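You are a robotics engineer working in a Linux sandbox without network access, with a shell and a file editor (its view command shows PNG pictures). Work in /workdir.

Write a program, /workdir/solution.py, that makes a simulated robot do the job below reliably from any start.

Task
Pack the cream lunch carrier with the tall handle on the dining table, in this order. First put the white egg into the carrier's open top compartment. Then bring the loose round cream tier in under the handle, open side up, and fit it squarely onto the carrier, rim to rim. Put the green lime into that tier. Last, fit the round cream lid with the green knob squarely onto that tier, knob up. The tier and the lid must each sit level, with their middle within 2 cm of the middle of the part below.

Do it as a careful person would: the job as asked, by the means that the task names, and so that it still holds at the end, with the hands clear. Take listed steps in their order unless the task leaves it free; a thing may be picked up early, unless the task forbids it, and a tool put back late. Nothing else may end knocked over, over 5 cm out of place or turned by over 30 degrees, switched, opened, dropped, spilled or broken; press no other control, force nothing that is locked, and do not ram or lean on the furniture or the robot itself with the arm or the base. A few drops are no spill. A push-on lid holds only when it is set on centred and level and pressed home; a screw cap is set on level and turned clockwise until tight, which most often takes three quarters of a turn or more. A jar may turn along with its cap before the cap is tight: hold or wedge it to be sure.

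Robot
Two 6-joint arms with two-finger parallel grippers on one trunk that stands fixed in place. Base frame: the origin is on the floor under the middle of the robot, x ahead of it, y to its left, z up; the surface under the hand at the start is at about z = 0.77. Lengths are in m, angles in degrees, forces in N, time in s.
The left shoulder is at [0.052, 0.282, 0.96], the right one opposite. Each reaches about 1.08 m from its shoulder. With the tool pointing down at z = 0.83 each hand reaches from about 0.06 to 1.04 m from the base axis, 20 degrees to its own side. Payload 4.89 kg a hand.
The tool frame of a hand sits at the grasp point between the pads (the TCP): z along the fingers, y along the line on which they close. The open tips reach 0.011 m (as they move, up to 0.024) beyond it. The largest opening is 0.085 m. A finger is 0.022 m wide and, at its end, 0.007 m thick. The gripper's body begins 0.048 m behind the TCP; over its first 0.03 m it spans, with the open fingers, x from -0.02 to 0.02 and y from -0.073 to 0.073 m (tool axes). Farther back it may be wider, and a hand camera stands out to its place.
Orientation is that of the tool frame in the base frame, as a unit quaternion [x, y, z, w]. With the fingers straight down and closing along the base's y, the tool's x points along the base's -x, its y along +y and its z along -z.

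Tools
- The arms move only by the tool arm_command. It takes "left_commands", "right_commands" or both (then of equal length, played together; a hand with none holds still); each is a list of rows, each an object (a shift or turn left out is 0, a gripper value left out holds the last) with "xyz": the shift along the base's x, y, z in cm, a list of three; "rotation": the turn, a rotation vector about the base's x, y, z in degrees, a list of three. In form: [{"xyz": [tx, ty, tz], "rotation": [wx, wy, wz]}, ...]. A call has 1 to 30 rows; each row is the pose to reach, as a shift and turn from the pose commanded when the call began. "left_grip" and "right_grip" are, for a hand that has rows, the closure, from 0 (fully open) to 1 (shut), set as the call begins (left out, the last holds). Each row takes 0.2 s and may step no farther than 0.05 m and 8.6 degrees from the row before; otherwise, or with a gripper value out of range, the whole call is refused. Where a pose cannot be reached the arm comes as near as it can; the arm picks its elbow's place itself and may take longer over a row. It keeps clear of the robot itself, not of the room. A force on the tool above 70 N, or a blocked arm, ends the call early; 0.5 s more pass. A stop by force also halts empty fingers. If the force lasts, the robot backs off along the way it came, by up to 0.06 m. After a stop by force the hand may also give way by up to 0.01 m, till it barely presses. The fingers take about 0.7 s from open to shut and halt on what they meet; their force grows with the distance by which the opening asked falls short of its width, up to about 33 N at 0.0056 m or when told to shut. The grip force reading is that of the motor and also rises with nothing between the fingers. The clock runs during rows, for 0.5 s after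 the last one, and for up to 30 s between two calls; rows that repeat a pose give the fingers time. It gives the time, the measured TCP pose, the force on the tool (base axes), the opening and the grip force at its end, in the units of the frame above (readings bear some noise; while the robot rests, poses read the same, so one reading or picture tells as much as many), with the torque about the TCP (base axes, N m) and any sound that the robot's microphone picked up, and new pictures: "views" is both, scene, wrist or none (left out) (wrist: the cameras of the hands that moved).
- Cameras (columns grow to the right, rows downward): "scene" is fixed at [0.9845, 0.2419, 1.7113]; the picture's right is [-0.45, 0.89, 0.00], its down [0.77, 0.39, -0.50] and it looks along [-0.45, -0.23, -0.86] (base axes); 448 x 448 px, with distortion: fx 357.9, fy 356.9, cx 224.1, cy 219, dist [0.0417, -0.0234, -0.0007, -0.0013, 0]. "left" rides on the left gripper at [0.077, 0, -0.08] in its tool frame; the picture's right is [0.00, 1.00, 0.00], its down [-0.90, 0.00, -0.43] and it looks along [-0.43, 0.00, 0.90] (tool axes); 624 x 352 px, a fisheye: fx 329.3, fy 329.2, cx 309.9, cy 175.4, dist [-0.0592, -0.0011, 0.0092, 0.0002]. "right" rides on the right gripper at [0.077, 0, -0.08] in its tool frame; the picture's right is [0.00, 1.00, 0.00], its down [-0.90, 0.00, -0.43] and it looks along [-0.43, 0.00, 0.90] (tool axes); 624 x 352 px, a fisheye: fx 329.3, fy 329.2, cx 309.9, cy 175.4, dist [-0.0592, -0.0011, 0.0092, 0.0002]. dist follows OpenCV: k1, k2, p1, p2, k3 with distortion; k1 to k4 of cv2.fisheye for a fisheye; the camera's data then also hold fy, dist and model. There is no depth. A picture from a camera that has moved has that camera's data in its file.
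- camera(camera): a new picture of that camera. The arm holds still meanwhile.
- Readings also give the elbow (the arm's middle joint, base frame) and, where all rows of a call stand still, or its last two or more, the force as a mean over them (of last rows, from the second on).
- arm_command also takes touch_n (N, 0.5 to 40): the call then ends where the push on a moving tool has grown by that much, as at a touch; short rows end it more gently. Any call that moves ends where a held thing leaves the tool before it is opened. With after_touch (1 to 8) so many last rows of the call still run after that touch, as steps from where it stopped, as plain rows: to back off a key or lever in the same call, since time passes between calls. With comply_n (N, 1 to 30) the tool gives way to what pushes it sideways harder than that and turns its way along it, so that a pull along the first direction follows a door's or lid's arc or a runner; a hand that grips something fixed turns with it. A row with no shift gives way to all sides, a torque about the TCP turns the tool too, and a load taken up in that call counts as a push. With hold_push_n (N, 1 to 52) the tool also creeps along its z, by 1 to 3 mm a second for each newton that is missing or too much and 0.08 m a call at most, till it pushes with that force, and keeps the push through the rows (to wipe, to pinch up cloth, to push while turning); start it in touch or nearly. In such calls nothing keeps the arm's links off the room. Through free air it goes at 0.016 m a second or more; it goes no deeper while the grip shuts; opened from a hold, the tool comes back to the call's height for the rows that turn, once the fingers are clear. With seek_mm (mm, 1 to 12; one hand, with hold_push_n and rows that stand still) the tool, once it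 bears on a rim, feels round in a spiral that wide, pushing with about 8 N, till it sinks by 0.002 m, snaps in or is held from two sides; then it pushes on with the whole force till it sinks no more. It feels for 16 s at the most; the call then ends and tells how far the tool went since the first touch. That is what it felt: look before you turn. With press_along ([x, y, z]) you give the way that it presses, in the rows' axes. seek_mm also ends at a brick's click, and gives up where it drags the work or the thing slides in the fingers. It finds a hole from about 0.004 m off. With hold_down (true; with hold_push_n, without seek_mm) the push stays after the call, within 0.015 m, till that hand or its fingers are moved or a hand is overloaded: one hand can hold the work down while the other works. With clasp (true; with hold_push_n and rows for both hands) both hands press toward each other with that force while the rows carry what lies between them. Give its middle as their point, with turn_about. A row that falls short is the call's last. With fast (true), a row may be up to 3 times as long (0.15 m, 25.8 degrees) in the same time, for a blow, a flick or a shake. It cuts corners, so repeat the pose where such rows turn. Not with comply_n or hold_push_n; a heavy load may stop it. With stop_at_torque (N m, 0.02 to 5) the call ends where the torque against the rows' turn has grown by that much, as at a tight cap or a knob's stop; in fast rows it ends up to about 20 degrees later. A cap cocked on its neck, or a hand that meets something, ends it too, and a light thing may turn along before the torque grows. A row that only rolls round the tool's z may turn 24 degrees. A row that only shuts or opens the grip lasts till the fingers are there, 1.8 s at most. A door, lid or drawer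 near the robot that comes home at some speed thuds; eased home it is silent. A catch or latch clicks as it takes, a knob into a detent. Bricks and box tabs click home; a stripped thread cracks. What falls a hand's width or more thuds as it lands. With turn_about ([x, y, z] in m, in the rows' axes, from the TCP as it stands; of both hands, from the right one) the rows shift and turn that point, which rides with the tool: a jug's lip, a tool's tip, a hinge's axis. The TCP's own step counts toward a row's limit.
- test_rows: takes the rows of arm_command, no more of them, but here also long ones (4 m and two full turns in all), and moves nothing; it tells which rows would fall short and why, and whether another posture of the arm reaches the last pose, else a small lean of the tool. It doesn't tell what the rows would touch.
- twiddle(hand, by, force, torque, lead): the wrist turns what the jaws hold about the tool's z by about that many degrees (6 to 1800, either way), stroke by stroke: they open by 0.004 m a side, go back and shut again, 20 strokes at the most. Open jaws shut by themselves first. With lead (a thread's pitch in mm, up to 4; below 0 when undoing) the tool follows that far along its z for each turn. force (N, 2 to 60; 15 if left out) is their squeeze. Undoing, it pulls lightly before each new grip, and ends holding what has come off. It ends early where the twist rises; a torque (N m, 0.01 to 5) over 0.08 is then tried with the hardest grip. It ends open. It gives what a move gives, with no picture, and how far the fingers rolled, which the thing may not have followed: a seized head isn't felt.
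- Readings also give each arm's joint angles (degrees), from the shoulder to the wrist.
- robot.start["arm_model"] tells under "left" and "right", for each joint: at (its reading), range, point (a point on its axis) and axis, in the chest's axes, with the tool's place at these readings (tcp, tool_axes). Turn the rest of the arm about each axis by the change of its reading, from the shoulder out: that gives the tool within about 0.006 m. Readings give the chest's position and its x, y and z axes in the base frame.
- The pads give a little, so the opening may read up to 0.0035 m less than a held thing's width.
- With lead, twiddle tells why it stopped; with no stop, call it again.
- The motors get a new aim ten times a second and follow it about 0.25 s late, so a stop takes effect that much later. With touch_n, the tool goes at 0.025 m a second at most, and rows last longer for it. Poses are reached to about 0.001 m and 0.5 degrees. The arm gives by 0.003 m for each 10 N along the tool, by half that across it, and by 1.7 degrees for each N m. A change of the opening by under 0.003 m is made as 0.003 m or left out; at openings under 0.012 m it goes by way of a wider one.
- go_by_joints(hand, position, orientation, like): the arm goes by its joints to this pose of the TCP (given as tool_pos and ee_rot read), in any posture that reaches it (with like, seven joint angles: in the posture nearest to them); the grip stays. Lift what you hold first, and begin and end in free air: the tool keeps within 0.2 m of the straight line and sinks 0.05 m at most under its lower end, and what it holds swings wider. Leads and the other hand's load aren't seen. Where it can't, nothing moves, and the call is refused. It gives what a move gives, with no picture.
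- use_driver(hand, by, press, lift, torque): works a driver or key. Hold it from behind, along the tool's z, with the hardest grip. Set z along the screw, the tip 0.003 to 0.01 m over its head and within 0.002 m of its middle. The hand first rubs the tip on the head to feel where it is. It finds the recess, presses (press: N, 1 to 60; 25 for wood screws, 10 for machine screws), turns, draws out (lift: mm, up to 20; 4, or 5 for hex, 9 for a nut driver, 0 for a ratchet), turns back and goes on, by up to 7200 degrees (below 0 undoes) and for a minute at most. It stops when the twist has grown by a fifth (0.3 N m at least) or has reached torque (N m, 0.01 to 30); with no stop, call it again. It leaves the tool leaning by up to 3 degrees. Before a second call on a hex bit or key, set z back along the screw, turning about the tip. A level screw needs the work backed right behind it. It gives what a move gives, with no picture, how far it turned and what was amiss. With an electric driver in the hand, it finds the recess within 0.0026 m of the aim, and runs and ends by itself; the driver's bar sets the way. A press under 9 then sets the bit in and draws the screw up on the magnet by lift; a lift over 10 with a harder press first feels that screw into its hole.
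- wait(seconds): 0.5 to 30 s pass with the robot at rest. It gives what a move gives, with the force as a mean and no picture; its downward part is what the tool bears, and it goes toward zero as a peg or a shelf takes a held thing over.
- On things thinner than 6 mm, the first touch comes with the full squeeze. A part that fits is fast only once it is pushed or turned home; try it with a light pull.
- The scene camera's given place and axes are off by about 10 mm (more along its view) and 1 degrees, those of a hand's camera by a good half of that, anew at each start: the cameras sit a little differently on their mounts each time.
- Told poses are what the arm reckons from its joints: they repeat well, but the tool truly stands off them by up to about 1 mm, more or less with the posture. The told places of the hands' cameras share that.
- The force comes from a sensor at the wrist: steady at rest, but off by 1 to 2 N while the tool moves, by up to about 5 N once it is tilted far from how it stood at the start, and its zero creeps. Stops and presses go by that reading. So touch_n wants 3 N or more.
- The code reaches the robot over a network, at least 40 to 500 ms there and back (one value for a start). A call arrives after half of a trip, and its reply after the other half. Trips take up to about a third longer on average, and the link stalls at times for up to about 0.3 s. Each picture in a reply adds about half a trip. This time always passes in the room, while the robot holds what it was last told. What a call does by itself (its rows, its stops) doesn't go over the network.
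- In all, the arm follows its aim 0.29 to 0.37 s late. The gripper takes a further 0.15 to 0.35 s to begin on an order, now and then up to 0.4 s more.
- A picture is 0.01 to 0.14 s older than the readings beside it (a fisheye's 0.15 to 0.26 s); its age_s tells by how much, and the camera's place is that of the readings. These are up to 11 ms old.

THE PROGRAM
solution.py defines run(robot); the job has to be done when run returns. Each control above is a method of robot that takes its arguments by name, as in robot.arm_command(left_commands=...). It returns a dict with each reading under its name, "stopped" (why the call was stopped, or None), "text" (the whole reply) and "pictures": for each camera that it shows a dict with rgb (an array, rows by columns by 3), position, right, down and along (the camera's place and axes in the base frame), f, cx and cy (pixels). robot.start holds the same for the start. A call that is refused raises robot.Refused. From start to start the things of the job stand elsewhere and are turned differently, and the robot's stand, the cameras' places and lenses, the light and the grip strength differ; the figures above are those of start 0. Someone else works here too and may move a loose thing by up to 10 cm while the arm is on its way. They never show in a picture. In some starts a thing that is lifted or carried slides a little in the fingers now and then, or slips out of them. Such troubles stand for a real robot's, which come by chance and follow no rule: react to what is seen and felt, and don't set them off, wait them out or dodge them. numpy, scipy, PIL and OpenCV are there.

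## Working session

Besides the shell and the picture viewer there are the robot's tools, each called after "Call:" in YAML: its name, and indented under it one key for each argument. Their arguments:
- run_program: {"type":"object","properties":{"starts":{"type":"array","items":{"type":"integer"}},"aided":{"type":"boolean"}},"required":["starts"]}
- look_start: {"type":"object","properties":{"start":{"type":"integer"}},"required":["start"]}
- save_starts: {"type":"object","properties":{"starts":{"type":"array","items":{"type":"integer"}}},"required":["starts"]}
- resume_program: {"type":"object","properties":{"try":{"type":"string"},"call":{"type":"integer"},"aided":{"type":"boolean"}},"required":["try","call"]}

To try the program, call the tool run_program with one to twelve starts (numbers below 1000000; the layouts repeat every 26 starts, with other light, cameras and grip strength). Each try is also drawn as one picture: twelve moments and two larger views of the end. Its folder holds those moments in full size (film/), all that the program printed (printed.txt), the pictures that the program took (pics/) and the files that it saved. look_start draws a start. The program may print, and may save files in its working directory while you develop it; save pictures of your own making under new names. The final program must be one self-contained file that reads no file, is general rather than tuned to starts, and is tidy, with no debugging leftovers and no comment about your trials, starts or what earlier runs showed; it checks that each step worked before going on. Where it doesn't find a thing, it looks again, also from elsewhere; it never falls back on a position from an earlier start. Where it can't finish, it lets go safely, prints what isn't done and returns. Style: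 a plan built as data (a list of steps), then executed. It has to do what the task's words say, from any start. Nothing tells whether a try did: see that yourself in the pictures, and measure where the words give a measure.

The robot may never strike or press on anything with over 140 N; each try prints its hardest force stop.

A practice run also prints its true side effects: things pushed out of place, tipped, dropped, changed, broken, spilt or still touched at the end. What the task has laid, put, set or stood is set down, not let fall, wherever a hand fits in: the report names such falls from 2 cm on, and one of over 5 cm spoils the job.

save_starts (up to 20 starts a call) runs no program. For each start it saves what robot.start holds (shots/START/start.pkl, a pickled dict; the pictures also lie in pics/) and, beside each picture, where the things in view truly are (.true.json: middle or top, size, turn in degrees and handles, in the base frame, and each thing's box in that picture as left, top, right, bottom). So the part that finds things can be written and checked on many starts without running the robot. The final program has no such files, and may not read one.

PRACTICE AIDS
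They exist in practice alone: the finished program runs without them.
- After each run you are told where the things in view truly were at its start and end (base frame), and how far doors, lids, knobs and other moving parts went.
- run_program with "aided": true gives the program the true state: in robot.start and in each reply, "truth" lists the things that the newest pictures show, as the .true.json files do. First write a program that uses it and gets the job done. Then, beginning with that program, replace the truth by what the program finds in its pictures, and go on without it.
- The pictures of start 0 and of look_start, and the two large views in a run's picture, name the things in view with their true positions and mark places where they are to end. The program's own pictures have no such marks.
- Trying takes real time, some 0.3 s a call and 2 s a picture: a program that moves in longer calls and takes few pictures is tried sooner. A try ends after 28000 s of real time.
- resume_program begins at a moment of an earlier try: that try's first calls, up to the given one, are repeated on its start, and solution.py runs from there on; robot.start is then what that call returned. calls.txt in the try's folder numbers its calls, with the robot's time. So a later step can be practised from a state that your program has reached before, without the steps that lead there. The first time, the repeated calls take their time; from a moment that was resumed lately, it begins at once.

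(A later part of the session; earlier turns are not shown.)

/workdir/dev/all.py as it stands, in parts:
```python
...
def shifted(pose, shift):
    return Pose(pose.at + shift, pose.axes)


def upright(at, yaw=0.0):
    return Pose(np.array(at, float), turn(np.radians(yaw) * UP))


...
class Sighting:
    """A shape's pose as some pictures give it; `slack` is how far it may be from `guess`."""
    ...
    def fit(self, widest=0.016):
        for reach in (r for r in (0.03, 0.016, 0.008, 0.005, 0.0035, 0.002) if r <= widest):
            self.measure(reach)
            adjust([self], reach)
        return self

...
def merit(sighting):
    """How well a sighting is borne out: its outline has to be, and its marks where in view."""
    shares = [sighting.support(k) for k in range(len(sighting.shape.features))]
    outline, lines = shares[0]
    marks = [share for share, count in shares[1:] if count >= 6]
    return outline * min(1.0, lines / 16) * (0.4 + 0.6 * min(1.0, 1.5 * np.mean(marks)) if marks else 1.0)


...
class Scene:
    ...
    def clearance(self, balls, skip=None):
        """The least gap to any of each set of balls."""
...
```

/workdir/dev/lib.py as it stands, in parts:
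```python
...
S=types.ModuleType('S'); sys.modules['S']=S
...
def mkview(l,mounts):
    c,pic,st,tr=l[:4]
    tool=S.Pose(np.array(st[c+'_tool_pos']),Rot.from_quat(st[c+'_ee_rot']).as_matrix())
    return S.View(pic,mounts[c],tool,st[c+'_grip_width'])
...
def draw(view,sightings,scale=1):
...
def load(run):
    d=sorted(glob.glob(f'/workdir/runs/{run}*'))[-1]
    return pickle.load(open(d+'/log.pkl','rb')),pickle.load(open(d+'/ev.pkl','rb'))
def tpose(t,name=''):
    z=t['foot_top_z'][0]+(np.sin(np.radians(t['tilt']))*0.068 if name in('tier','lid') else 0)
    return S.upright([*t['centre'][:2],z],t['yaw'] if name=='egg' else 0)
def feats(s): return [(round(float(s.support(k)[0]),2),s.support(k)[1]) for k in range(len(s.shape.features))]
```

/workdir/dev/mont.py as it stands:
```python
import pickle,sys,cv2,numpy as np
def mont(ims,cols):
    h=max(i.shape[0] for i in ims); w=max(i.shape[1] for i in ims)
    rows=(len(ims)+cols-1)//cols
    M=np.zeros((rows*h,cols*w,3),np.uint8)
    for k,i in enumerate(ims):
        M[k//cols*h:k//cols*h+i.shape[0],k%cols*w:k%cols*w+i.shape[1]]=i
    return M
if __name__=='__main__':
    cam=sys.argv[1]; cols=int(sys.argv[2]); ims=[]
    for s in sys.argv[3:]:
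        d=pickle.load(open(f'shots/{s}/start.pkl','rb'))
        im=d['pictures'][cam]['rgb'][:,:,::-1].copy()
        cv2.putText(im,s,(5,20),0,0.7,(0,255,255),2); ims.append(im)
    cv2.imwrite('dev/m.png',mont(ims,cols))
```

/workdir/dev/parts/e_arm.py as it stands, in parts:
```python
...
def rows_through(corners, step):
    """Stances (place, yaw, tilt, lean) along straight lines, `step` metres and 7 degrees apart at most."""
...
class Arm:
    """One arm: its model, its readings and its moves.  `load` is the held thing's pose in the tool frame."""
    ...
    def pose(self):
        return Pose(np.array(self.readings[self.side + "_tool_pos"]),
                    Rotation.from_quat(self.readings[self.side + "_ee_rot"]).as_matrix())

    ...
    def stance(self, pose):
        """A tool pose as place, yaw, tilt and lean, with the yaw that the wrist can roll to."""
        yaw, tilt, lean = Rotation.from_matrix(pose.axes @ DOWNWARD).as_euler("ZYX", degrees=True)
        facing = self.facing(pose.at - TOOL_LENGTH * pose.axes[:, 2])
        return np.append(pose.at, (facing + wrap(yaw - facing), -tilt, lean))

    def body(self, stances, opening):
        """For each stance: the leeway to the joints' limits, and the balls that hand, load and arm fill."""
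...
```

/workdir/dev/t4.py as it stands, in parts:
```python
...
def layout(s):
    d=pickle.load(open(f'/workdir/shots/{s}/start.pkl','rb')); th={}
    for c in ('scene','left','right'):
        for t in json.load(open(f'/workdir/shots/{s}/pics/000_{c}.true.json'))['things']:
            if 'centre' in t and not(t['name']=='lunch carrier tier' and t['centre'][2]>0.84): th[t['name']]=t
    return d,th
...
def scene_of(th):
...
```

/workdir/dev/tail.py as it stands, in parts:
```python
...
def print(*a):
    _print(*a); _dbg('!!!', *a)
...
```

Call:
run_program:
  starts: [17,18,19,20]
  aided: true

```text
start 17: the program ran to its end; ended at 781 s after 325 calls; force stops 0; side effects: none; picture: runs/010_start17/film.png
truly, at the start (base frame, m): duck egg middle [0.539, 0.242, 0.79], turned 162.0 degrees; lunch carrier tier top [0.71, -0.22, 0.829], turned 180.0 degrees; lunch carrier tier middle [0.371, 0.303, 0.799], turned -28.0 degrees; lunch carrier tier middle [0.71, -0.22, 0.848], turned 180.0 degrees; lime middle [0.534, -0.229, 0.789], turned -119.0 degrees; lunch carrier tier top [0.371, 0.303, 0.78], turned -28.0 degrees; lunch carrier lid middle [0.732, 0.252, 0.792], turned 16.0 degrees; lunch carrier middle [0.71, -0.22, 0.903], turned 180.0 degrees; peanuts jar lid middle [0.38, 0.1, 0.854], turned 180.0 degrees; ice flask lid middle [0.875, -0.03, 0.943], turned 180.0 degrees; toothpick pot lid middle [0.385, 0.57, 0.857], turned 180.0 degrees; peanuts jar middle [0.38, 0.1, 0.814], turned 180.0 degrees; ice flask middle [0.875, -0.035, 0.845], turned 180.0 degrees; toothpick pot middle [0.385, 0.57, 0.808], turned 180.0 degrees; knotted rice cake bag middle [0.79, 0.59, 0.826], turned -160.0 degrees; knotted prawn cracker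 bag middle [0.525, 0.68, 0.812], turned -160.0 degrees
truly, at the end (base frame, m): lunch carrier tier middle [0.711, -0.22, 0.902], turned -37.0 degrees; lunch carrier tier middle [0.71, -0.22, 0.848], turned 180.0 degrees; lunch carrier lid middle [0.711, -0.221, 0.949], turned 79.0 degrees; toothpick pot lid middle [0.385, 0.57, 0.857], turned 180.0 degrees; toothpick pot middle [0.385, 0.57, 0.808], turned 180.0 degrees
Trying again to put the egg into the top compartment: the egg has moved.
Trying again to put the egg into the top compartment: the egg isn't where it was.
Trying again to fit the loose tier onto the carrier: the left arm stopped in row 8 (left hand): the held thing left the tool; the commanded pose is now the measured one.
Trying again to fit the loose tier onto the carrier: the tier isn't in the hand.
Trying again to fit the loose tier onto the carrier: the tier sat askew.
Trying again to fit the lid onto that tier: the left arm stopped in row 6 (left hand): the held thing left the tool; the commanded pose is now the measured one.
Trying again to fit the lid onto that tier: the lid isn't in the hand.
Trying again to fit the lid onto that tier: the right arm stopped in row 8 (right hand): the held thing left the tool; the commanded pose is now the measured one.
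Trying again to fit the lid onto that tier: the lid isn't in the hand.
Trying again to fit the lid onto that tier: the lid sat askew.
Trying again to fit the lid onto that tier: the lid didn't settle.

start 18: the program ran to its end; ended at 823 s after 338 calls; force stops 0; side effects: lunch carrier was pushed out of place; lunch carrier is still touched; lunch carrier does not stay where it was left; lunch carrier tier does not stay where it was left; picture: runs/010_start18/film.png
truly, at the start (base frame, m): duck egg middle [0.647, -0.114, 0.79], turned -153.0 degrees; lunch carrier tier top [0.71, -0.27, 0.829], turned 180.0 degrees; lunch carrier tier middle [0.472, 0.341, 0.799], turned -125.0 degrees; lunch carrier tier middle [0.71, -0.27, 0.848], turned 180.0 degrees; lime middle [0.486, -0.071, 0.789], turned -2.0 degrees; lunch carrier tier top [0.472, 0.341, 0.78], turned -125.0 degrees; lunch carrier lid middle [0.79, 0.125, 0.792], turned 152.0 degrees; lunch carrier middle [0.71, -0.27, 0.903], turned 180.0 degrees; peanuts jar lid middle [0.38, 0.05, 0.854], turned 180.0 degrees; peanuts jar middle [0.38, 0.05, 0.814], turned 180.0 degrees; ice flask lid middle [0.875, -0.08, 0.943], turned 180.0 degrees; ice flask middle [0.875, -0.085, 0.845], turned 180.0 degrees; toothpick pot lid middle [0.385, 0.52, 0.857], turned 180.0 degrees
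truly, at the end (base frame, m): lunch carrier tier middle [0.428, -0.35, 1.131], turned -165.0 degrees; lunch carrier tier middle [0.424, -0.36, 1.074], turned -164.0 degrees; lime middle [0.486, -0.071, 0.789], turned -2.0 degrees; lunch carrier tier top [0.426, -0.348, 1.112], turned -165.0 degrees; lunch carrier lid middle [0.79, 0.125, 0.792], turned 152.0 degrees; lunch carrier middle [0.43, -0.362, 1.128], turned -164.0 degrees; toothpick pot lid middle [0.385, 0.52, 0.857], turned 180.0 degrees; toothpick pot middle [0.385, 0.52, 0.808], turned 180.0 degrees; knotted prawn cracker bag middle [0.525, 0.63, 0.812], turned -160.0 degrees
Trying again to fit the loose tier onto the carrier: the carrier isn't seen.
Trying again to fit the loose tier onto the carrier: the carrier isn't seen.
Trying again to fit the loose tier onto the carrier: the carrier isn't seen.
Trying again to fit the loose tier onto the carrier: the carrier isn't seen.
Trying again to fit the loose tier onto the carrier: the carrier isn't seen.
Trying again to fit the loose tier onto the carrier: the carrier isn't seen.
Trying again to fit the loose tier onto the carrier: the carrier isn't seen.
Trying again to fit the loose tier onto the carrier: the carrier isn't seen.
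Trying again to fit the loose tier onto the carrier: the carrier isn't seen.
Trying again to fit the loose tier onto the carrier: the carrier isn't seen.
Trying again to fit the loose tier onto the carrier: the carrier isn't seen.
Not done: fit the loose tier onto the carrier.
Not done: put the lime into that tier.
Not done: fit the lid onto that tier.

start 19: the program ran to its end; ended at 745 s after 319 calls; force stops 0; side effects: lunch carrier was pushed out of place; lunch carrier is still touched; lunch carrier tier does not stay where it was left; lunch carrier does not stay where it was left; picture: runs/010_start19/film.png
truly, at the start (base frame, m): duck egg middle [0.578, -0.052, 0.79], turned -174.0 degrees; lunch carrier tier top [0.71, -0.27, 0.829], turned 180.0 degrees; lunch carrier tier middle [0.423, 0.186, 0.799], turned -94.0 degrees; lunch carrier tier middle [0.71, -0.27, 0.848], turned 180.0 degrees; lime middle [0.652, -0.151, 0.789], turned -16.0 degrees; lunch carrier tier top [0.423, 0.186, 0.78], turned -94.0 degrees; lunch carrier lid middle [0.687, 0.18, 0.792], turned 30.0 degrees; peanuts jar lid middle [0.38, 0.05, 0.854], turned 180.0 degrees; peanuts jar middle [0.38, 0.05, 0.814], turned 180.0 degrees; lunch carrier middle [0.71, -0.27, 0.903], turned 180.0 degrees; toothpick pot lid middle [0.385, 0.52, 0.857], turned 180.0 degrees; ice flask lid middle [0.875, -0.08, 0.943], turned 180.0 degrees
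truly, at the end (base frame, m): lunch carrier tier middle [0.43, -0.352, 1.133], turned -99.0 degrees; lunch carrier tier middle [0.43, -0.36, 1.075], turned -170.0 degrees; lime middle [0.652, -0.151, 0.789], turned -16.0 degrees; lunch carrier tier top [0.429, -0.35, 1.113], turned -99.0 degrees; lunch carrier lid middle [0.695, 0.176, 0.792], turned 30.0 degrees; lunch carrier middle [0.431, -0.364, 1.13], turned -170.0 degrees; toothpick pot lid middle [0.385, 0.52, 0.857], turned 180.0 degrees; toothpick pot middle [0.385, 0.52, 0.808], turned 180.0 degrees; knotted prawn cracker bag middle [0.525, 0.63, 0.812], turned -160.0 degrees
Trying again to fit the loose tier onto the carrier: the tier has moved.
Trying again to fit the loose tier onto the carrier: the carrier isn't seen.
Trying again to fit the loose tier onto the carrier: the carrier isn't seen.
Trying again to fit the loose tier onto the carrier: the carrier isn't seen.
Trying again to fit the loose tier onto the carrier: the carrier isn't seen.
Trying again to fit the loose tier onto the carrier: the carrier isn't seen.
Trying again to fit the loose tier onto the carrier: the carrier isn't seen.
Trying again to fit the loose tier onto the carrier: the carrier isn't seen.
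Trying again to fit the loose tier onto the carrier: the carrier isn't seen.
Trying again to fit the loose tier onto the carrier: the carrier isn't seen.
Trying again to fit the loose tier onto the carrier: the carrier isn't seen.
Not done: fit the loose tier onto the carrier.
Not done: put the lime into that tier.
Not done: fit the lid onto that tier.

start 20: the program ran to its end; ended at 518 s after 206 calls; force stops 0; side effects: none; picture: runs/010_start20/film.png
truly, at the start (base frame, m): duck egg middle [0.484, 0.029, 0.79], turned -136.0 degrees; lunch carrier tier top [0.71, -0.22, 0.829], turned 180.0 degrees; lunch carrier tier middle [0.529, 0.292, 0.799], turned -52.0 degrees; lunch carrier tier middle [0.71, -0.22, 0.848], turned 180.0 degrees; lime middle [0.46, -0.249, 0.789], turned -2.0 degrees; lunch carrier tier top [0.529, 0.292, 0.78], turned -52.0 degrees; lunch carrier lid middle [0.81, 0.255, 0.792], turned 85.0 degrees; peanuts jar lid middle [0.38, 0.1, 0.854], turned 180.0 degrees; peanuts jar middle [0.38, 0.1, 0.814], turned 180.0 degrees; lunch carrier middle [0.71, -0.22, 0.903], turned 180.0 degrees; ice flask lid middle [0.875, -0.03, 0.943], turned 180.0 degrees; toothpick pot lid middle [0.385, 0.57, 0.857], turned 180.0 degrees
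truly, at the end (base frame, m): lunch carrier tier middle [0.711, -0.221, 0.902], turned -109.0 degrees; lunch carrier tier middle [0.71, -0.22, 0.848], turned 180.0 degrees; lunch carrier lid middle [0.711, -0.221, 0.949], turned 144.0 degrees; toothpick pot lid middle [0.385, 0.57, 0.857], turned 180.0 degrees; toothpick pot middle [0.385, 0.57, 0.808], turned 180.0 degrees
Trying again to fit the loose tier onto the carrier: the tier has moved.
Trying again to fit the loose tier onto the carrier: the tier sat askew.
Trying again to fit the lid onto that tier: the lid sat askew.
```

```bash
cd /workdir/runs && for s in 18 19; do echo == $s; grep -v "mounts \[.*cpu\|see_handle" 010_start$s/dbg.txt | awk '/!!!.*carrier isn/{n++} n<2' | tail -32 | cut -c1-170; done
```

```text
== 18
    155.6 right {'right_grip': 0.0}  [0.7081, -0.3855, 0.9353] w 0.0852 0.1 F [-0.8, -1.6, -0.3] 
158.6 see_again [14, 15] carrier True [-0.4, 0.1, 0.0] tilt 0.0/0 merit 0.97 cpu 0.1
158.6 see_top [14, 15] [-0.5, 0.3, 0.0] tilt 0.0/0 cpu 0.0
    166.1 left {'left_grip': 0.6}  [0.638, -0.1142, 1.0376] w 0.034 0.1 F [0.4, 0.3, -1.4] 
170.9 see_again [16] tier True [-0.4, -0.1, -0.0] tilt 0.0/0 merit 0.78 cpu 0.1
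    174.4 left {'touch_n': 4.0}  [0.472, 0.2665, 0.8149] w 0.034 0.1 F [0.0, 0.0, 0.5] 
174.4 see_again [17] tier True [-0.4, -0.0, -0.0] tilt 0.0/0 merit 0.80 cpu 0.1
    176.6 left {'left_grip': 1.0}  [0.4719, 0.2665, 0.815] w 0.0084 24.5 F [-0.2, 0.0, 0.4] 
178.8 see_load [18] tier [-0.3, -0.3, -0.3] tilt 0.4/1 load [ 2.2 73.4 45.3] cpu 0.1
    186.2 left {'touch_n': 4.0} stopped in row 21 (left hand): TOUCH's line, as far along as t [0.4835, 0.2366, 0.8153] w 0.0084 24.9 F [0.9, 0.7, -1.4] 
    187.8 left {'left_grip': 0.7176470588235294}  [0.4835, 0.2366, 0.8155] w 0.024 0.1 F [1.4, 0.7, -0.5] 
189.4 set_down None left cpu 0.0
    197.0 right {'right_grip': 0.6}  [0.4205, -0.4202, 1.1592] w 0.0336 0.1 F [0.4, -0.1, 0.0] 
204.4 see_again [19] tier True [0.6, 0.3, 0.0] tilt 0.0/0 merit 0.76 cpu 0.1
    207.9 right {'touch_n': 4.0}  [0.5345, 0.2574, 0.8151] w 0.0336 0.1 F [0.7, -0.3, -0.1] 
207.9 see_again [20] tier True [0.6, 0.3, 0.0] tilt 0.0/0 merit 0.73 cpu 0.1
    210.0 right {'right_grip': 1.0}  [0.5345, 0.2574, 0.8151] w 0.0056 23.9 F [0.4, -0.5, 0.3] 
212.2 see_load [21] tier [0.4, 0.3, -0.0] tilt 0.6/1 load [-11.7  71.9  44.3] cpu 0.1
229.6 see_again [22, 23] carrier True [-0.2, 0.5, 0.0] tilt 0.0/0 merit 0.95 cpu 0.2
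229.6 see_top [22, 23] [-0.2, 0.8, 0.0] tilt 0.0/0 cpu 0.0
229.6 see_load [22, 23] tier [-0.4, -0.5, -0.1] tilt 1.6/2 load [-10.7  70.9  53.8] cpu 0.2
    234.4 right {'touch_n': 5.0}  [0.696, -0.4001, 0.9413] w 0.0048 22.6 F [0.4, -0.3, -1.0] 
    238.4 right {'touch_n': 5.0}  [0.6973, -0.3283, 0.9418] w 0.0048 22.3 F [0.1, -0.4, -1.1] 
    241.2 right {'touch_n': 4.0} stopped in row 11 (right hand): TOUCH's line, as far along as  [0.6975, -0.3284, 0.9273] w 0.0048 22.1 F [0.6, 0.2, 0.2] 
    242.8 right {'right_grip': 0.7176470588235294}  [0.6967, -0.3284, 0.9273] w 0.024 0.0 F [0.0, -0.2, -0.2] 
    248.7 right {'right_grip': 0.0}  [0.6966, -0.3985, 0.9844] w 0.0848 0.1 F [0.1, 0.0, -4.5] 
253.5 see_again [24, 25] carrier False [59.8, 155.5, -109.0] tilt 0.0/2 merit 0.95 cpu 0.1
256.8 see_again [26, 27] carrier False [61.8, 154.5, -110.0] tilt 0.0/1 merit 0.95 cpu 0.1
260.6 see_again [28, 29] carrier False [61.8, 154.5, -110.0] tilt 0.0/1 merit 0.95 cpu 0.1
!!! Trying again to fit the loose tier onto the carrier: the carrier isn't seen.
    268.0 left {'left_grip': 0.0}  [0.6776, -0.0746, 1.1215] w 0.0852 0.0 F [0.5, 0.8, -1.6] 
    298.6 right {'right_grip': 0.0}  [0.42, -0.4204, 1.1603] w 0.0848 0.0 F [0.5, 0.2, -4.7] 
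== 19
    157.0 left {'left_grip': 0.6}  [0.6402, -0.1126, 1.0379] w 0.0337 0.1 F [-0.8, 1.8, 0.1] 
161.7 see_again [16] tier True [0.8, 0.6, 0.0] tilt 0.0/0 merit 0.81 cpu 0.1
    165.3 left {'touch_n': 4.0}  [0.4436, 0.2592, 0.8144] w 0.0337 0.0 F [0.1, 0.4, 0.3] 
165.3 see_again [17] tier True [0.7, 0.7, 0.0] tilt 0.0/0 merit 0.84 cpu 0.1
    167.3 left {'left_grip': 1.0}  [0.4436, 0.2592, 0.8144] w 0.005 31.9 F [0.2, 0.0, 0.0] 
169.4 see_load [18] tier [0.5, 1.4, -0.3] tilt 0.3/0 load [ -8.4 -71.2  44.7] cpu 0.1
    176.6 left {'touch_n': 4.0} stopped in row 21 (left hand): TOUCH's line, as far along as t [0.4914, 0.2612, 0.8146] w 0.005 31.8 F [-0.1, 0.5, 1.0] 
    178.1 left {'left_grip': 0.7176470588235294}  [0.4911, 0.2613, 0.8145] w 0.0241 0.1 F [0.2, 0.3, 0.1] 
179.6 set_down None left cpu 0.0
    187.0 right {'right_grip': 0.6}  [0.4194, -0.4199, 1.159] w 0.0343 0.0 F [0.0, 0.0, -0.4] 
193.8 see_again [19] tier True [-0.7, -1.5, 0.0] tilt 0.0/0 merit 0.76 cpu 0.2
!!! Trying again to fit the loose tier onto the carrier: the tier has moved.
    197.3 right {'right_grip': 0.6}  [0.5328, 0.1362, 0.9159] w 0.0343 0.1 F [0.3, 0.0, -0.4] 
200.2 see_again [20] tier True [-0.1, -1.1, -0.0] tilt 0.0/0 merit 0.71 cpu 0.1
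    203.6 right {'touch_n': 4.0}  [0.5544, 0.1718, 0.8147] w 0.0343 0.0 F [0.3, 0.2, 0.1] 
203.6 see_again [21] tier True [0.5, -0.8, -0.0] tilt 0.0/0 merit 0.71 cpu 0.1
    205.6 right {'right_grip': 1.0}  [0.5545, 0.1718, 0.8149] w 0.005 32.1 F [0.2, 0.3, 0.0] 
207.7 see_load [22] tier [0.9, -0.4, 0.9] tilt 0.3/0 load [-9.  70.9 44.8] cpu 0.1
224.5 see_again [23, 24] carrier True [0.4, 0.1, 0.0] tilt 0.0/0 merit 0.93 cpu 0.2
224.5 see_top [23, 24] [0.4, 0.3, 0.0] tilt 0.0/0 cpu 0.0
224.5 see_load [23, 24] tier [0.8, -1.4, 0.9] tilt 0.7/0 load [-8.9 70.7 44.6] cpu 0.2
    229.0 right {'touch_n': 5.0}  [0.7003, -0.3999, 0.9324] w 0.005 32.2 F [0.5, 0.0, -1.6] 
    232.8 right {'touch_n': 5.0}  [0.7001, -0.3291, 0.9333] w 0.005 32.2 F [0.5, 0.1, -1.6] 
    235.3 right {'touch_n': 4.0} stopped in row 10 (right hand): TOUCH's line, as far along as  [0.7007, -0.3284, 0.9204] w 0.005 32.2 F [0.1, -0.3, -0.1] 
    236.8 right {'right_grip': 0.7176470588235294}  [0.7009, -0.3285, 0.92] w 0.0241 0.0 F [0.3, 0.1, -0.2] 
    242.5 right {'right_grip': 0.0}  [0.6999, -0.399, 0.9774] w 0.0848 0.1 F [0.5, 0.2, -4.7] 
247.2 see_again [25, 26] carrier False [59.4, 156.1, -110.0] tilt 0.0/1 merit 0.93 cpu 0.1
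250.4 see_again [27, 28] carrier False [62.4, 153.1, -110.0] tilt 0.0/2 merit 0.93 cpu 0.1
254.0 see_again [29, 30] carrier False [61.4, 154.1, -110.0] tilt 0.0/1 merit 0.93 cpu 0.1
!!! Trying again to fit the loose tier onto the carrier: the carrier isn't seen.
    261.2 left {'left_grip': 0.0}  [0.679, -0.0744, 1.121] w 0.0851 0.0 F [-0.8, 1.6, 0.5] 
    290.8 right {'right_grip': 0.0}  [0.4205, -0.4198, 1.1598] w 0.0848 0.0 F [0.3, 0.5, -4.6] 
```

View /workdir/runs/010_start18/film.png

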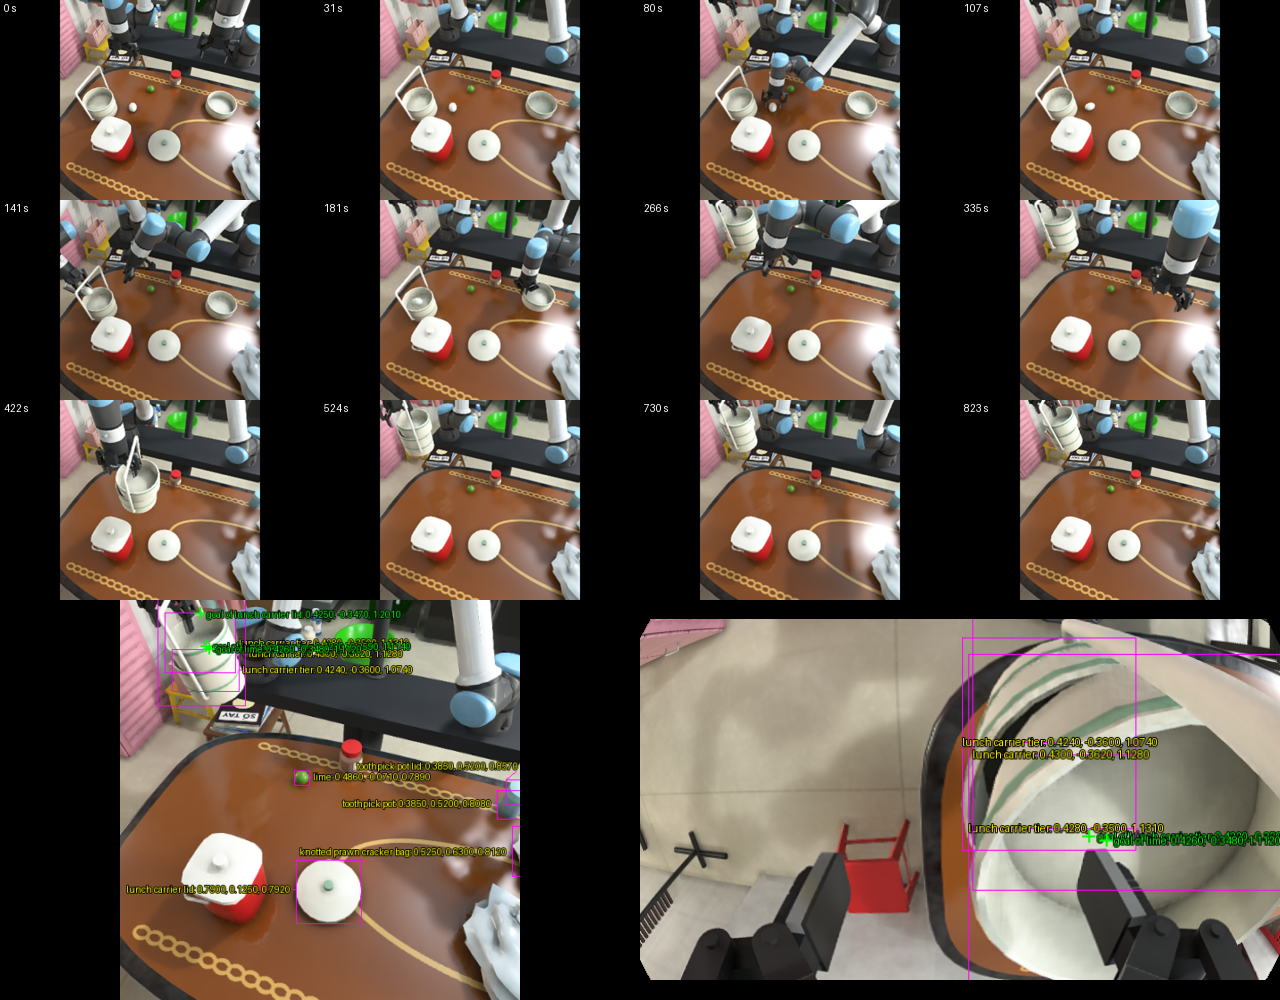

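```bash
cd /workdir/dev && cat > t19.py <<'EOF'
from t4 import *
d,th=layout(0); sc=scene_of(th); R=S.Arm(None,d,'right'); c=sc.things['carrier'].pose.at
for k in list(sc.things):
    if k!='carrier': del sc.things[k]
def al(p,way): return [S.shifted(p,np.array([0,-o,u])) for o,u in way]
def gap(poses,w):
    st=S.rows_through([R.stance(p) for p in poses],0.002); b=R.body(st,w)[1][:,S.PAD_BALLS:]
    return round(1000*sc.clearance(b,'carrier').min(),1)
for st,tiers,w in zip(S.PLAN,(1,1,2,2),(0.042,0.006,0.040,0.0235)):
    seat=S.upright(c+(tiers*S.TIER_PITCH-S.TIER_FOOT+st.rest)*S.UP,st.side); home=seat@st.hold
    for name,sh in (('nominal',(0,0,0)),('y+5',(0,0.005,0)),('y+12',(0,0.012,0)),('z+9',(0,0,0.009)),('z+18',(0,0,0.018)),('x+10',(0.01,0,0))):
        h=S.shifted(home,np.array(sh)); print(st.shape.name,name,'in',gap(al(h,st.way_in)+[h],w),'out',gap([h]+al(h,st.way_out),st.open_to),end=' | ')
    print()
EOF
python3 t19.py; cd ../runs; grep -v "see_handle\|see_top\|carrier True\|grip': 0.0}" 010_start17/dbg.txt | cut -c1-150 | sed 's/cpu.*//' | grep -v "^      [a-z]* \[.*merit\|mounts \[" | head -120
```

```text
egg nominal in 34.1 out 31.2 | egg y+5 in 31.8 out 29.5 | egg y+12 in 27.2 out 27.0 | egg z+9 in 33.5 out 31.2 | egg z+18 in 30.2 out 29.5 | egg x+10 in 25.5 out 21.9 | 
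tier nominal in 17.9 out 8.4 | tier y+5 in 15.1 out 3.5 | tier y+12 in 12.3 out -3.5 | tier z+9 in 11.6 out 7.7 | tier z+18 in 7.4 out 6.9 | tier x+10 in 17.9 out 8.4 | 
lime nominal in 22.4 out 22.4 | lime y+5 in 17.5 out 17.5 | lime y+12 in 10.8 out 10.7 | lime z+9 in 20.9 out 21.1 | lime z+18 in 20.5 out 21.0 | lime x+10 in 22.4 out 22.4 | 
lid nominal in 12.9 out 22.8 | lid y+5 in 8.8 out 19.4 | lid y+12 in 3.8 out 15.5 | lid z+9 in 9.8 out 17.3 | lid z+18 in 5.2 out 13.7 | lid x+10 in 12.9 out 22.8 | 
53.0 study [0, 1, 2, 3, 4, 5, 6, 7] 
    67.2 left {'left_grip': 0.15294117647058836}  [0.2999, 0.6199, 1.1995] w 0.0724 0.1 F [-0.5, -0.2, -0.3] 
72.8 see_again [8] egg True [0.9, -0.4, -0.0] tilt 0.0/0 merit 0.93 
    76.3 left {'touch_n': 4.0}  [0.54, 0.242, 0.8017] w 0.0724 0.0 F [-0.2, -0.3, 0.4] 
76.3 see_again [9] egg True [1.0, -0.4, -0.0] tilt 0.0/0 merit 0.94 
    78.3 left {'left_grip': 0.5529411764705883}  [0.54, 0.242, 0.8019] w 0.042 11.4 F [0.0, -0.4, 0.8] 
    89.7 left {'touch_n': 4.0} stopped in row 20 (left hand): TOUCH's line, as far along as t [0.5195, 0.2244, 0.8031] w 0.042 11.1 F [-0.8, 0.2, 0.0]
    91.3 left {'left_grip': 0.40000000000000013}  [0.5194, 0.2245, 0.8031] w 0.0508 0.0 F [-0.9, 0.5, 0.2] 
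92.8 set_down None left 
    100.9 right {'right_grip': 0.15294117647058836}  [0.4198, -0.4202, 1.1604] w 0.0724 0.0 F [-0.5, -0.6, -0.2] 
108.1 see_again [10] egg True [-2.0, 1.0, 0.0] tilt 0.0/0 merit 0.83 
!!! Trying again to put the egg into the top compartment: the egg has moved.
    111.8 right {'right_grip': 0.15294117647058836}  [0.52, 0.2266, 0.9017] w 0.0724 0.1 F [0.9, -1.4, -1.2] 
114.5 see_again [11] egg True [-2.0, 1.3, 0.0] tilt 0.0/0 merit 0.86 
    117.9 right {'touch_n': 4.0}  [0.5241, 0.2344, 0.8019] w 0.0719 0.1 F [0.7, -2.6, -0.6] 
117.9 see_again [12] egg False [-2.0, 1.3, 0.0] tilt 0.0/0 merit 0.86 
!!! Trying again to put the egg into the top compartment: the egg isn't where it was.
179.1 study [13, 14, 15, 16, 17, 18, 19, 20, 21] 
    184.5 right {'right_grip': 0.15294117647058836}  [0.4497, -0.2503, 1.16] w 0.0724 0.0 F [0.1, -0.6, -0.3] 
190.1 see_again [22] egg True [0.1, -1.5, -0.0] tilt 0.0/0 merit 0.85 
    193.6 right {'touch_n': 4.0}  [0.527, 0.2348, 0.8036] w 0.0719 0.0 F [0.4, -1.8, 0.8] 
193.6 see_again [23] egg True [0.1, -1.2, -0.0] tilt 0.0/0 merit 0.78 
    196.5 right {'right_grip': 0.5529411764705883}  [0.527, 0.2349, 0.8041] w 0.042 13.8 F [0.6, -2.1, 0.3] 
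    219.5 right {'touch_n': 5.0}  [0.7098, -0.2758, 0.9318] w 0.0411 12.4 F [-0.2, -2.1, -1.3] 
    223.2 right {'touch_n': 5.0}  [0.7098, -0.2367, 0.8849] w 0.0411 12.1 F [-0.1, -2.7, -1.2] 
    226.4 right {'touch_n': 4.0} stopped in row 13 (right hand): TOUCH's line, as far along as  [0.7096, -0.2366, 0.8641] w 0.0411 11.6 F [1.1, -2.2, 
    227.9 right {'right_grip': 0.40000000000000013}  [0.7096, -0.2366, 0.8641] w 0.0517 0.1 F [0.5, -2.3, -0.5] 
    244.1 left {'left_grip': 0.6}  [0.639, -0.0632, 1.0375] w 0.0343 0.0 F [-0.2, -0.5, -0.5] 
249.2 see_again [28] tier True [0.9, -0.5, -0.0] tilt 0.0/0 merit 0.82 
    253.0 left {'touch_n': 4.0}  [0.3921, 0.374, 0.8149] w 0.0343 0.0 F [-0.6, -0.3, 0.3] 
253.0 see_again [29] tier True [0.8, -0.4, -0.0] tilt 0.0/0 merit 0.86 
    255.1 left {'left_grip': 1.0}  [0.392, 0.374, 0.8147] w 0.0068 30.3 F [-0.2, -0.8, 0.1] 
257.3 see_load [30] tier [0.5, -0.5, 1.0] tilt 0.3/0 load [ -8.9 -72.5  45.1] 
    259.5 left {} stopped in row 8 (left hand): the held thing left the tool; the commanded pose is now the measured one [0.4711, 0.383, 0.8897] w 0.0
!!! Trying again to fit the loose tier onto the carrier: the left arm stopped in row 8 (left hand): the held thing left the tool; the commanded pose i
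!!! Trying again to fit the loose tier onto the carrier: the tier isn't in the hand.
310.3 study [31, 32, 33, 34, 35, 36, 37, 38] 
    315.6 right {'right_grip': 0.6}  [0.4005, -0.2194, 1.1605] w 0.0343 0.1 F [-0.3, -0.3, -0.5] 
321.2 see_again [39] tier True [0.5, 0.0, -0.0] tilt 0.0/0 merit 0.87 
    324.9 right {'touch_n': 4.0}  [0.5348, 0.2632, 0.815] w 0.0343 0.0 F [-0.6, -1.2, -0.2] 
324.9 see_again [40] tier True [0.3, 0.1, -0.0] tilt 0.0/0 merit 0.87 
    327.3 right {'right_grip': 1.0}  [0.5348, 0.2632, 0.8151] w 0.0073 30.2 F [-0.4, -1.0, -0.6] 
329.5 see_load [41] tier [0.2, 0.6, -0.7] tilt 0.4/0 load [ 7.3 72.8 46. ] 
346.4 see_load [42, 43] tier [-0.2, -0.5, 0.5] tilt 0.6/1 load [ 7.3 72.3 44.4] 
    351.7 right {'touch_n': 5.0}  [0.7155, -0.4092, 0.9327] w 0.0073 30.3 F [0.0, -1.8, -1.2] 
    356.0 right {'touch_n': 5.0}  [0.7173, -0.3285, 0.933] w 0.0068 30.0 F [-0.2, -1.3, -1.0] 
    358.2 right {'touch_n': 4.0} stopped in row 8 (right hand): TOUCH's line, as far along as t [0.7175, -0.329, 0.923] w 0.0068 30.1 F [0.2, -0.6, 0.
    359.7 right {'right_grip': 0.7176470588235294}  [0.7171, -0.3279, 0.9231] w 0.024 0.0 F [-0.2, -0.8, 0.3] 
    374.5 right {'right_grip': 0.6235294117647059}  [0.7078, -0.3473, 1.0456] w 0.0319 0.1 F [1.3, -2.4, -1.2] 
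    382.6 right {'touch_n': 4.0}  [0.7071, -0.3444, 0.9717] w 0.0319 0.0 F [0.3, -1.5, 0.3] 
    386.0 right {'touch_n': 4.0}  [0.7084, -0.3289, 0.924] w 0.0319 0.1 F [-0.6, -0.6, 0.5] 
    387.5 right {'right_grip': 1.0}  [0.7083, -0.3289, 0.9243] w 0.0048 27.6 F [-1.0, -0.4, 1.0] 
!!! Trying again to fit the loose tier onto the carrier: the tier sat askew.
392.4 see_load [46, 47] tier [0.1, -0.2, 1.3] tilt 0.4/0 load [ 5.8 70.7 45.4] 
    397.0 right {'touch_n': 5.0}  [0.7135, -0.3624, 0.9341] w 0.0048 27.6 F [-0.1, -1.6, -1.6] 
    400.7 right {'touch_n': 5.0}  [0.7148, -0.2924, 0.9332] w 0.0048 27.6 F [0.3, -1.2, -1.8] 
    403.4 right {'touch_n': 4.0} stopped in row 10 (right hand): TOUCH's line, as far along as  [0.716, -0.2923, 0.9192] w 0.0048 27.6 F [0.1, -0.6, 0
    405.1 right {'right_grip': 0.7176470588235294}  [0.716, -0.2923, 0.9192] w 0.024 0.0 F [0.0, -1.2, -0.7] 
    422.8 left {'left_grip': 0.15294117647058836}  [0.6401, -0.0635, 1.0371] w 0.0724 0.1 F [0.0, 0.2, -0.5] 
426.4 see_again [50] lime True [-0.5, 0.2, -0.0] tilt 0.0/0 merit 0.99 
    430.2 left {'touch_n': 4.0}  [0.5312, -0.2268, 0.8009] w 0.0724 0.1 F [0.0, -0.4, 0.3] 
430.2 see_again [51] lime True [-0.5, 0.3, -0.0] tilt 0.0/0 merit 0.96 
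    433.0 left {'left_grip': 0.5764705882352942}  [0.5312, -0.2268, 0.8012] w 0.04 12.6 F [0.2, -0.3, 0.4] 
    442.4 left {'touch_n': 4.0} stopped in row 21 (left hand): TOUCH's line, as far along as t [0.516, -0.2061, 0.8013] w 0.04 12.7 F [0.1, -0.7, 0.1]
    443.7 left {'left_grip': 0.4117647058823529}  [0.5159, -0.2061, 0.8013] w 0.0504 0.1 F [-0.3, -0.5, -0.3] 
445.2 set_down None left 
    455.4 right {'right_grip': 0.15294117647058836}  [0.4199, -0.4199, 1.1595] w 0.0719 0.2 F [0.1, -1.1, -0.9] 
459.6 see_again [52] lime True [-1.2, 1.0, -0.0] tilt 0.0/0 merit 0.94 
    463.3 right {'touch_n': 4.0}  [0.5192, -0.2151, 0.8008] w 0.0719 0.1 F [-0.7, -0.6, 0.2] 
463.3 see_again [53] lime True [-1.3, 1.0, -0.0] tilt 0.0/0 merit 0.91 
    465.9 right {'right_grip': 0.5764705882352942}  [0.5191, -0.2151, 0.8011] w 0.04 13.3 F [-0.6, -0.8, 0.3] 
    484.4 right {'touch_n': 5.0}  [0.7105, -0.2761, 0.9853] w 0.0396 12.5 F [0.5, -3.1, -1.2] 
    488.2 right {'touch_n': 5.0}  [0.7104, -0.2364, 0.9382] w 0.0396 12.5 F [0.4, -3.3, -0.9] 
    491.7 right {'touch_n': 4.0} stopped in row 15 (right hand): TOUCH's line, as far along as  [0.7106, -0.2361, 0.9153] w 0.0396 12.7 F [0.3, -2.7, 
    493.3 right {'right_grip': 0.4117647058823529}  [0.7106, -0.2361, 0.9153] w 0.0504 0.0 F [0.4, -2.8, -0.7] 
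    508.5 left {'left_grip': 0.45882352941176474}  [0.64, -0.0624, 1.0912] w 0.0469 0.1 F [-0.1, -0.7, -0.3] 
513.2 see_again [58] lid True [1.0, -0.4, 0.0] tilt 0.0/0 merit 0.82 
    516.8 left {'touch_n': 4.0}  [0.7222, 0.2515, 0.8272] w 0.0464 0.0 F [0.0, -0.7, 0.0] 
516.8 see_again [59] lid True [0.7, -0.4, 0.0] tilt 0.0/0 merit 0.81 
    519.0 left {'left_grip': 1.0}  [0.7222, 0.2516, 0.8272] w 0.0235 29.6 F [0.1, -0.6, 0.2] 
    520.6 left {} stopped in row 6 (left hand): the held thing left the tool; the commanded pose is now the measured one [0.7223, 0.2516, 0.8684] w 0.
!!! Trying again to fit the lid onto that tier: the left arm stopped in row 6 (left hand): the held thing left the tool; the commanded pose is now the
!!! Trying again to fit the lid onto that tier: the lid isn't in the hand.
575.1 study [60, 61, 62, 63, 64, 65, 66, 67, 68] 
    579.4 right {'right_grip': 0.45882352941176474}  [0.4501, -0.2495, 1.1603] w 0.0464 0.0 F [-0.2, -0.1, -0.3] 
586.1 see_again [69] lid True [1.1, -0.3, 0.0] tilt 0.0/0 merit 0.78 
    590.0 right {'touch_n': 4.0}  [0.7239, 0.2479, 0.8264] w 0.0464 0.1 F [-1.4, -0.8, -1.9] 
590.0 see_again [70] lid True [0.8, -0.2, 0.0] tilt 0.0/0 merit 0.76 
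    592.5 right {'right_grip': 1.0}  [0.7238, 0.248, 0.8264] w 0.0235 29.6 F [-1.2, -0.8, -1.7] 
594.6 see_load [71] lid [-0.1, 0.9, 0.0] tilt 0.4/0 load [35.9  0.5 44.3] 
    597.1 right {} stopped in row 8 (right hand): the held thing left the tool; the commanded pose is now the measured one [0.7028, 0.2105, 1.0218] w 
!!! Trying again to fit the lid onto that tier: the right arm stopped in row 8 (right hand): the held thing left the tool; the commanded pose is now t
!!! Trying again to fit the lid onto that tier: the lid isn't in the hand.
654.8 study [72, 73, 74, 75, 76, 77, 78, 79] 
    659.1 right {'right_grip': 0.45882352941176474}  [0.3992, -0.2198, 1.1596] w 0.0464 0.1 F [0.0, -0.4, -0.4] 
665.8 see_again [80] lid True [1.4, 0.7, 0.0] tilt 0.0/0 merit 0.79 
    669.5 right {'touch_n': 4.0}  [0.7227, 0.2481, 0.8268] w 0.0464 0.1 F [-0.4, -1.2, -1.6] 
669.5 see_again [81] lid True [1.1, 0.7, 0.0] tilt 0.0/0 merit 0.79 
    671.9 right {'right_grip': 1.0}  [0.7227, 0.2481, 0.8268] w 0.0235 29.6 F [-0.5, -1.4, -1.8] 
674.0 see_load [82] lid [0.4, 0.6, -0.6] tilt 0.5/0 load [36.4  0.  45.5] 
690.8 see_load [83, 84] lid [-0.6, -0.1, 0.8] tilt 1.4/1 load [37.   0.1 44.4] 
    696.1 right {'touch_n': 5.0}  [0.7107, -0.3443, 1.0007] w 0.0235 29.8 F [0.0, -3.5, -1.7] 
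    700.5 right {'touch_n': 5.0}  [0.7114, -0.2668, 0.997] w 0.0235 29.8 F [-0.4, -4.6, -1.7] 
    702.6 right {'touch_n': 4.0} stopped in row 7 (right hand): TOUCH's line, as far along as t [0.7109, -0.2659, 0.9891] w 0.0235 29.5 F [0.7, -4.0, 
    704.1 right {'right_grip': 0.45882352941176474}  [0.7109, -0.2659, 0.9891] w 0.0464 0.0 F [0.6, -4.2, -0.8] 
    715.0 right {'right_grip': 0.3647058823529412}  [0.7103, -0.3478, 1.0984] w 0.0543 0.0 F [0.5, -2.5, -1.0] 
    721.1 right {'touch_n': 4.0}  [0.7103, -0.3189, 1.0044] w 0.0543 0.1 F [0.5, -3.9, -1.1] 
    724.5 right {'touch_n': 4.0}  [0.7108, -0.2654, 0.9889] w 0.0543 0.1 F [0.1, -3.1, -1.2] 
    726.2 right {'right_grip': 1.0}  [0.7108, -0.2655, 0.9889] w 0.0235 30.0 F [-0.1, -3.3, -1.1] 
!!! Trying again to fit the lid onto that tier: the lid sat askew.
730.9 see_load [87, 88] lid [-0.1, 0.1, -0.4] tilt 0.7/0 load [37.3  0.1 44.1] 
    735.5 right {'touch_n': 5.0}  [0.7106, -0.2963, 0.997] w 0.0231 29.6 F [-0.2, -4.0, -1.6] 
    739.3 right {'touch_n': 5.0}  [0.7107, -0.2304, 0.9968] w 0.0231 30.0 F [-0.1, -4.0, -1.8] 
    741.5 right {'touch_n': 4.0} stopped in row 8 (right hand): TOUCH's line, as far along as t [0.7107, -0.2301, 0.9859] w 0.0231 30.0 F [0.9, -3.0, 
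!!! Trying again to fit the lid onto that tier: the lid didn't settle.
747.4 see_load [89, 90] lid [-0.1, -0.2, 0.4] tilt 0.5/1 load [39.   0.  45.1] 
    752.1 right {'touch_n': 5.0}  [0.7101, -0.296, 0.9989] w 0.0231 29.6 F [-0.1, -3.9, -1.9] 
    755.8 right {'touch_n': 5.0}  [0.7109, -0.2311, 0.9992] w 0.0231 30.0 F [0.1, -3.1, -2.3] 
    758.3 right {'touch_n': 4.0} stopped in row 10 (right hand): TOUCH's line, as far along as  [0.7109, -0.2307, 0.9854] w 0.0231 30.1 F [0.0, -3.5, 
    760.0 right {'right_grip': 0.45882352941176474}  [0.711, -0.2307, 0.9855] w 0.0464 0.0 F [0.0, -3.3, -1.0] 
```

```bash
cd /workdir/dev && cat > t20.py <<'EOF'
from lib import *
ims=[]
for a in sys.argv[1:]:
    run,i,name=a.split(':'); i=int(i); d='/workdir/runs/'+run
    L=pickle.load(open(d+'/log.pkl','rb')); E=pickle.load(open(d+'/ev.pkl','rb'))
    e=[e for e in E if e['views'] and i in e['views']][0]; v=mkview(L[i],e['mounts']); sh=getattr(S,name.upper())
    s=S.Sighting(sh,S.tpose(e['truth'][name],name) if False else tpose(e['truth'][name],name),[v],S.STANDING).fit(0.008)
    print(a,S.merit(s),feats(s)); ims.append(draw(v,[s],1))
cv2.imwrite('m.png',mont(ims,2))
EOF
python3 t20.py 010_start17:11:egg 010_start17:12:egg 010_start19:20:tier 010_start18:20:tier
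```

```text
010_start17:11:egg 0.8631127651999978 [(0.86, 32)]
010_start17:12:egg 0.33193304017186165 [(0.33, 32)]
010_start19:20:tier 0.653729197438373 [(0.86, 41), (0.4, 8)]
010_start18:20:tier 0.6253876809871965 [(0.63, 29), (0.76, 9)]
```

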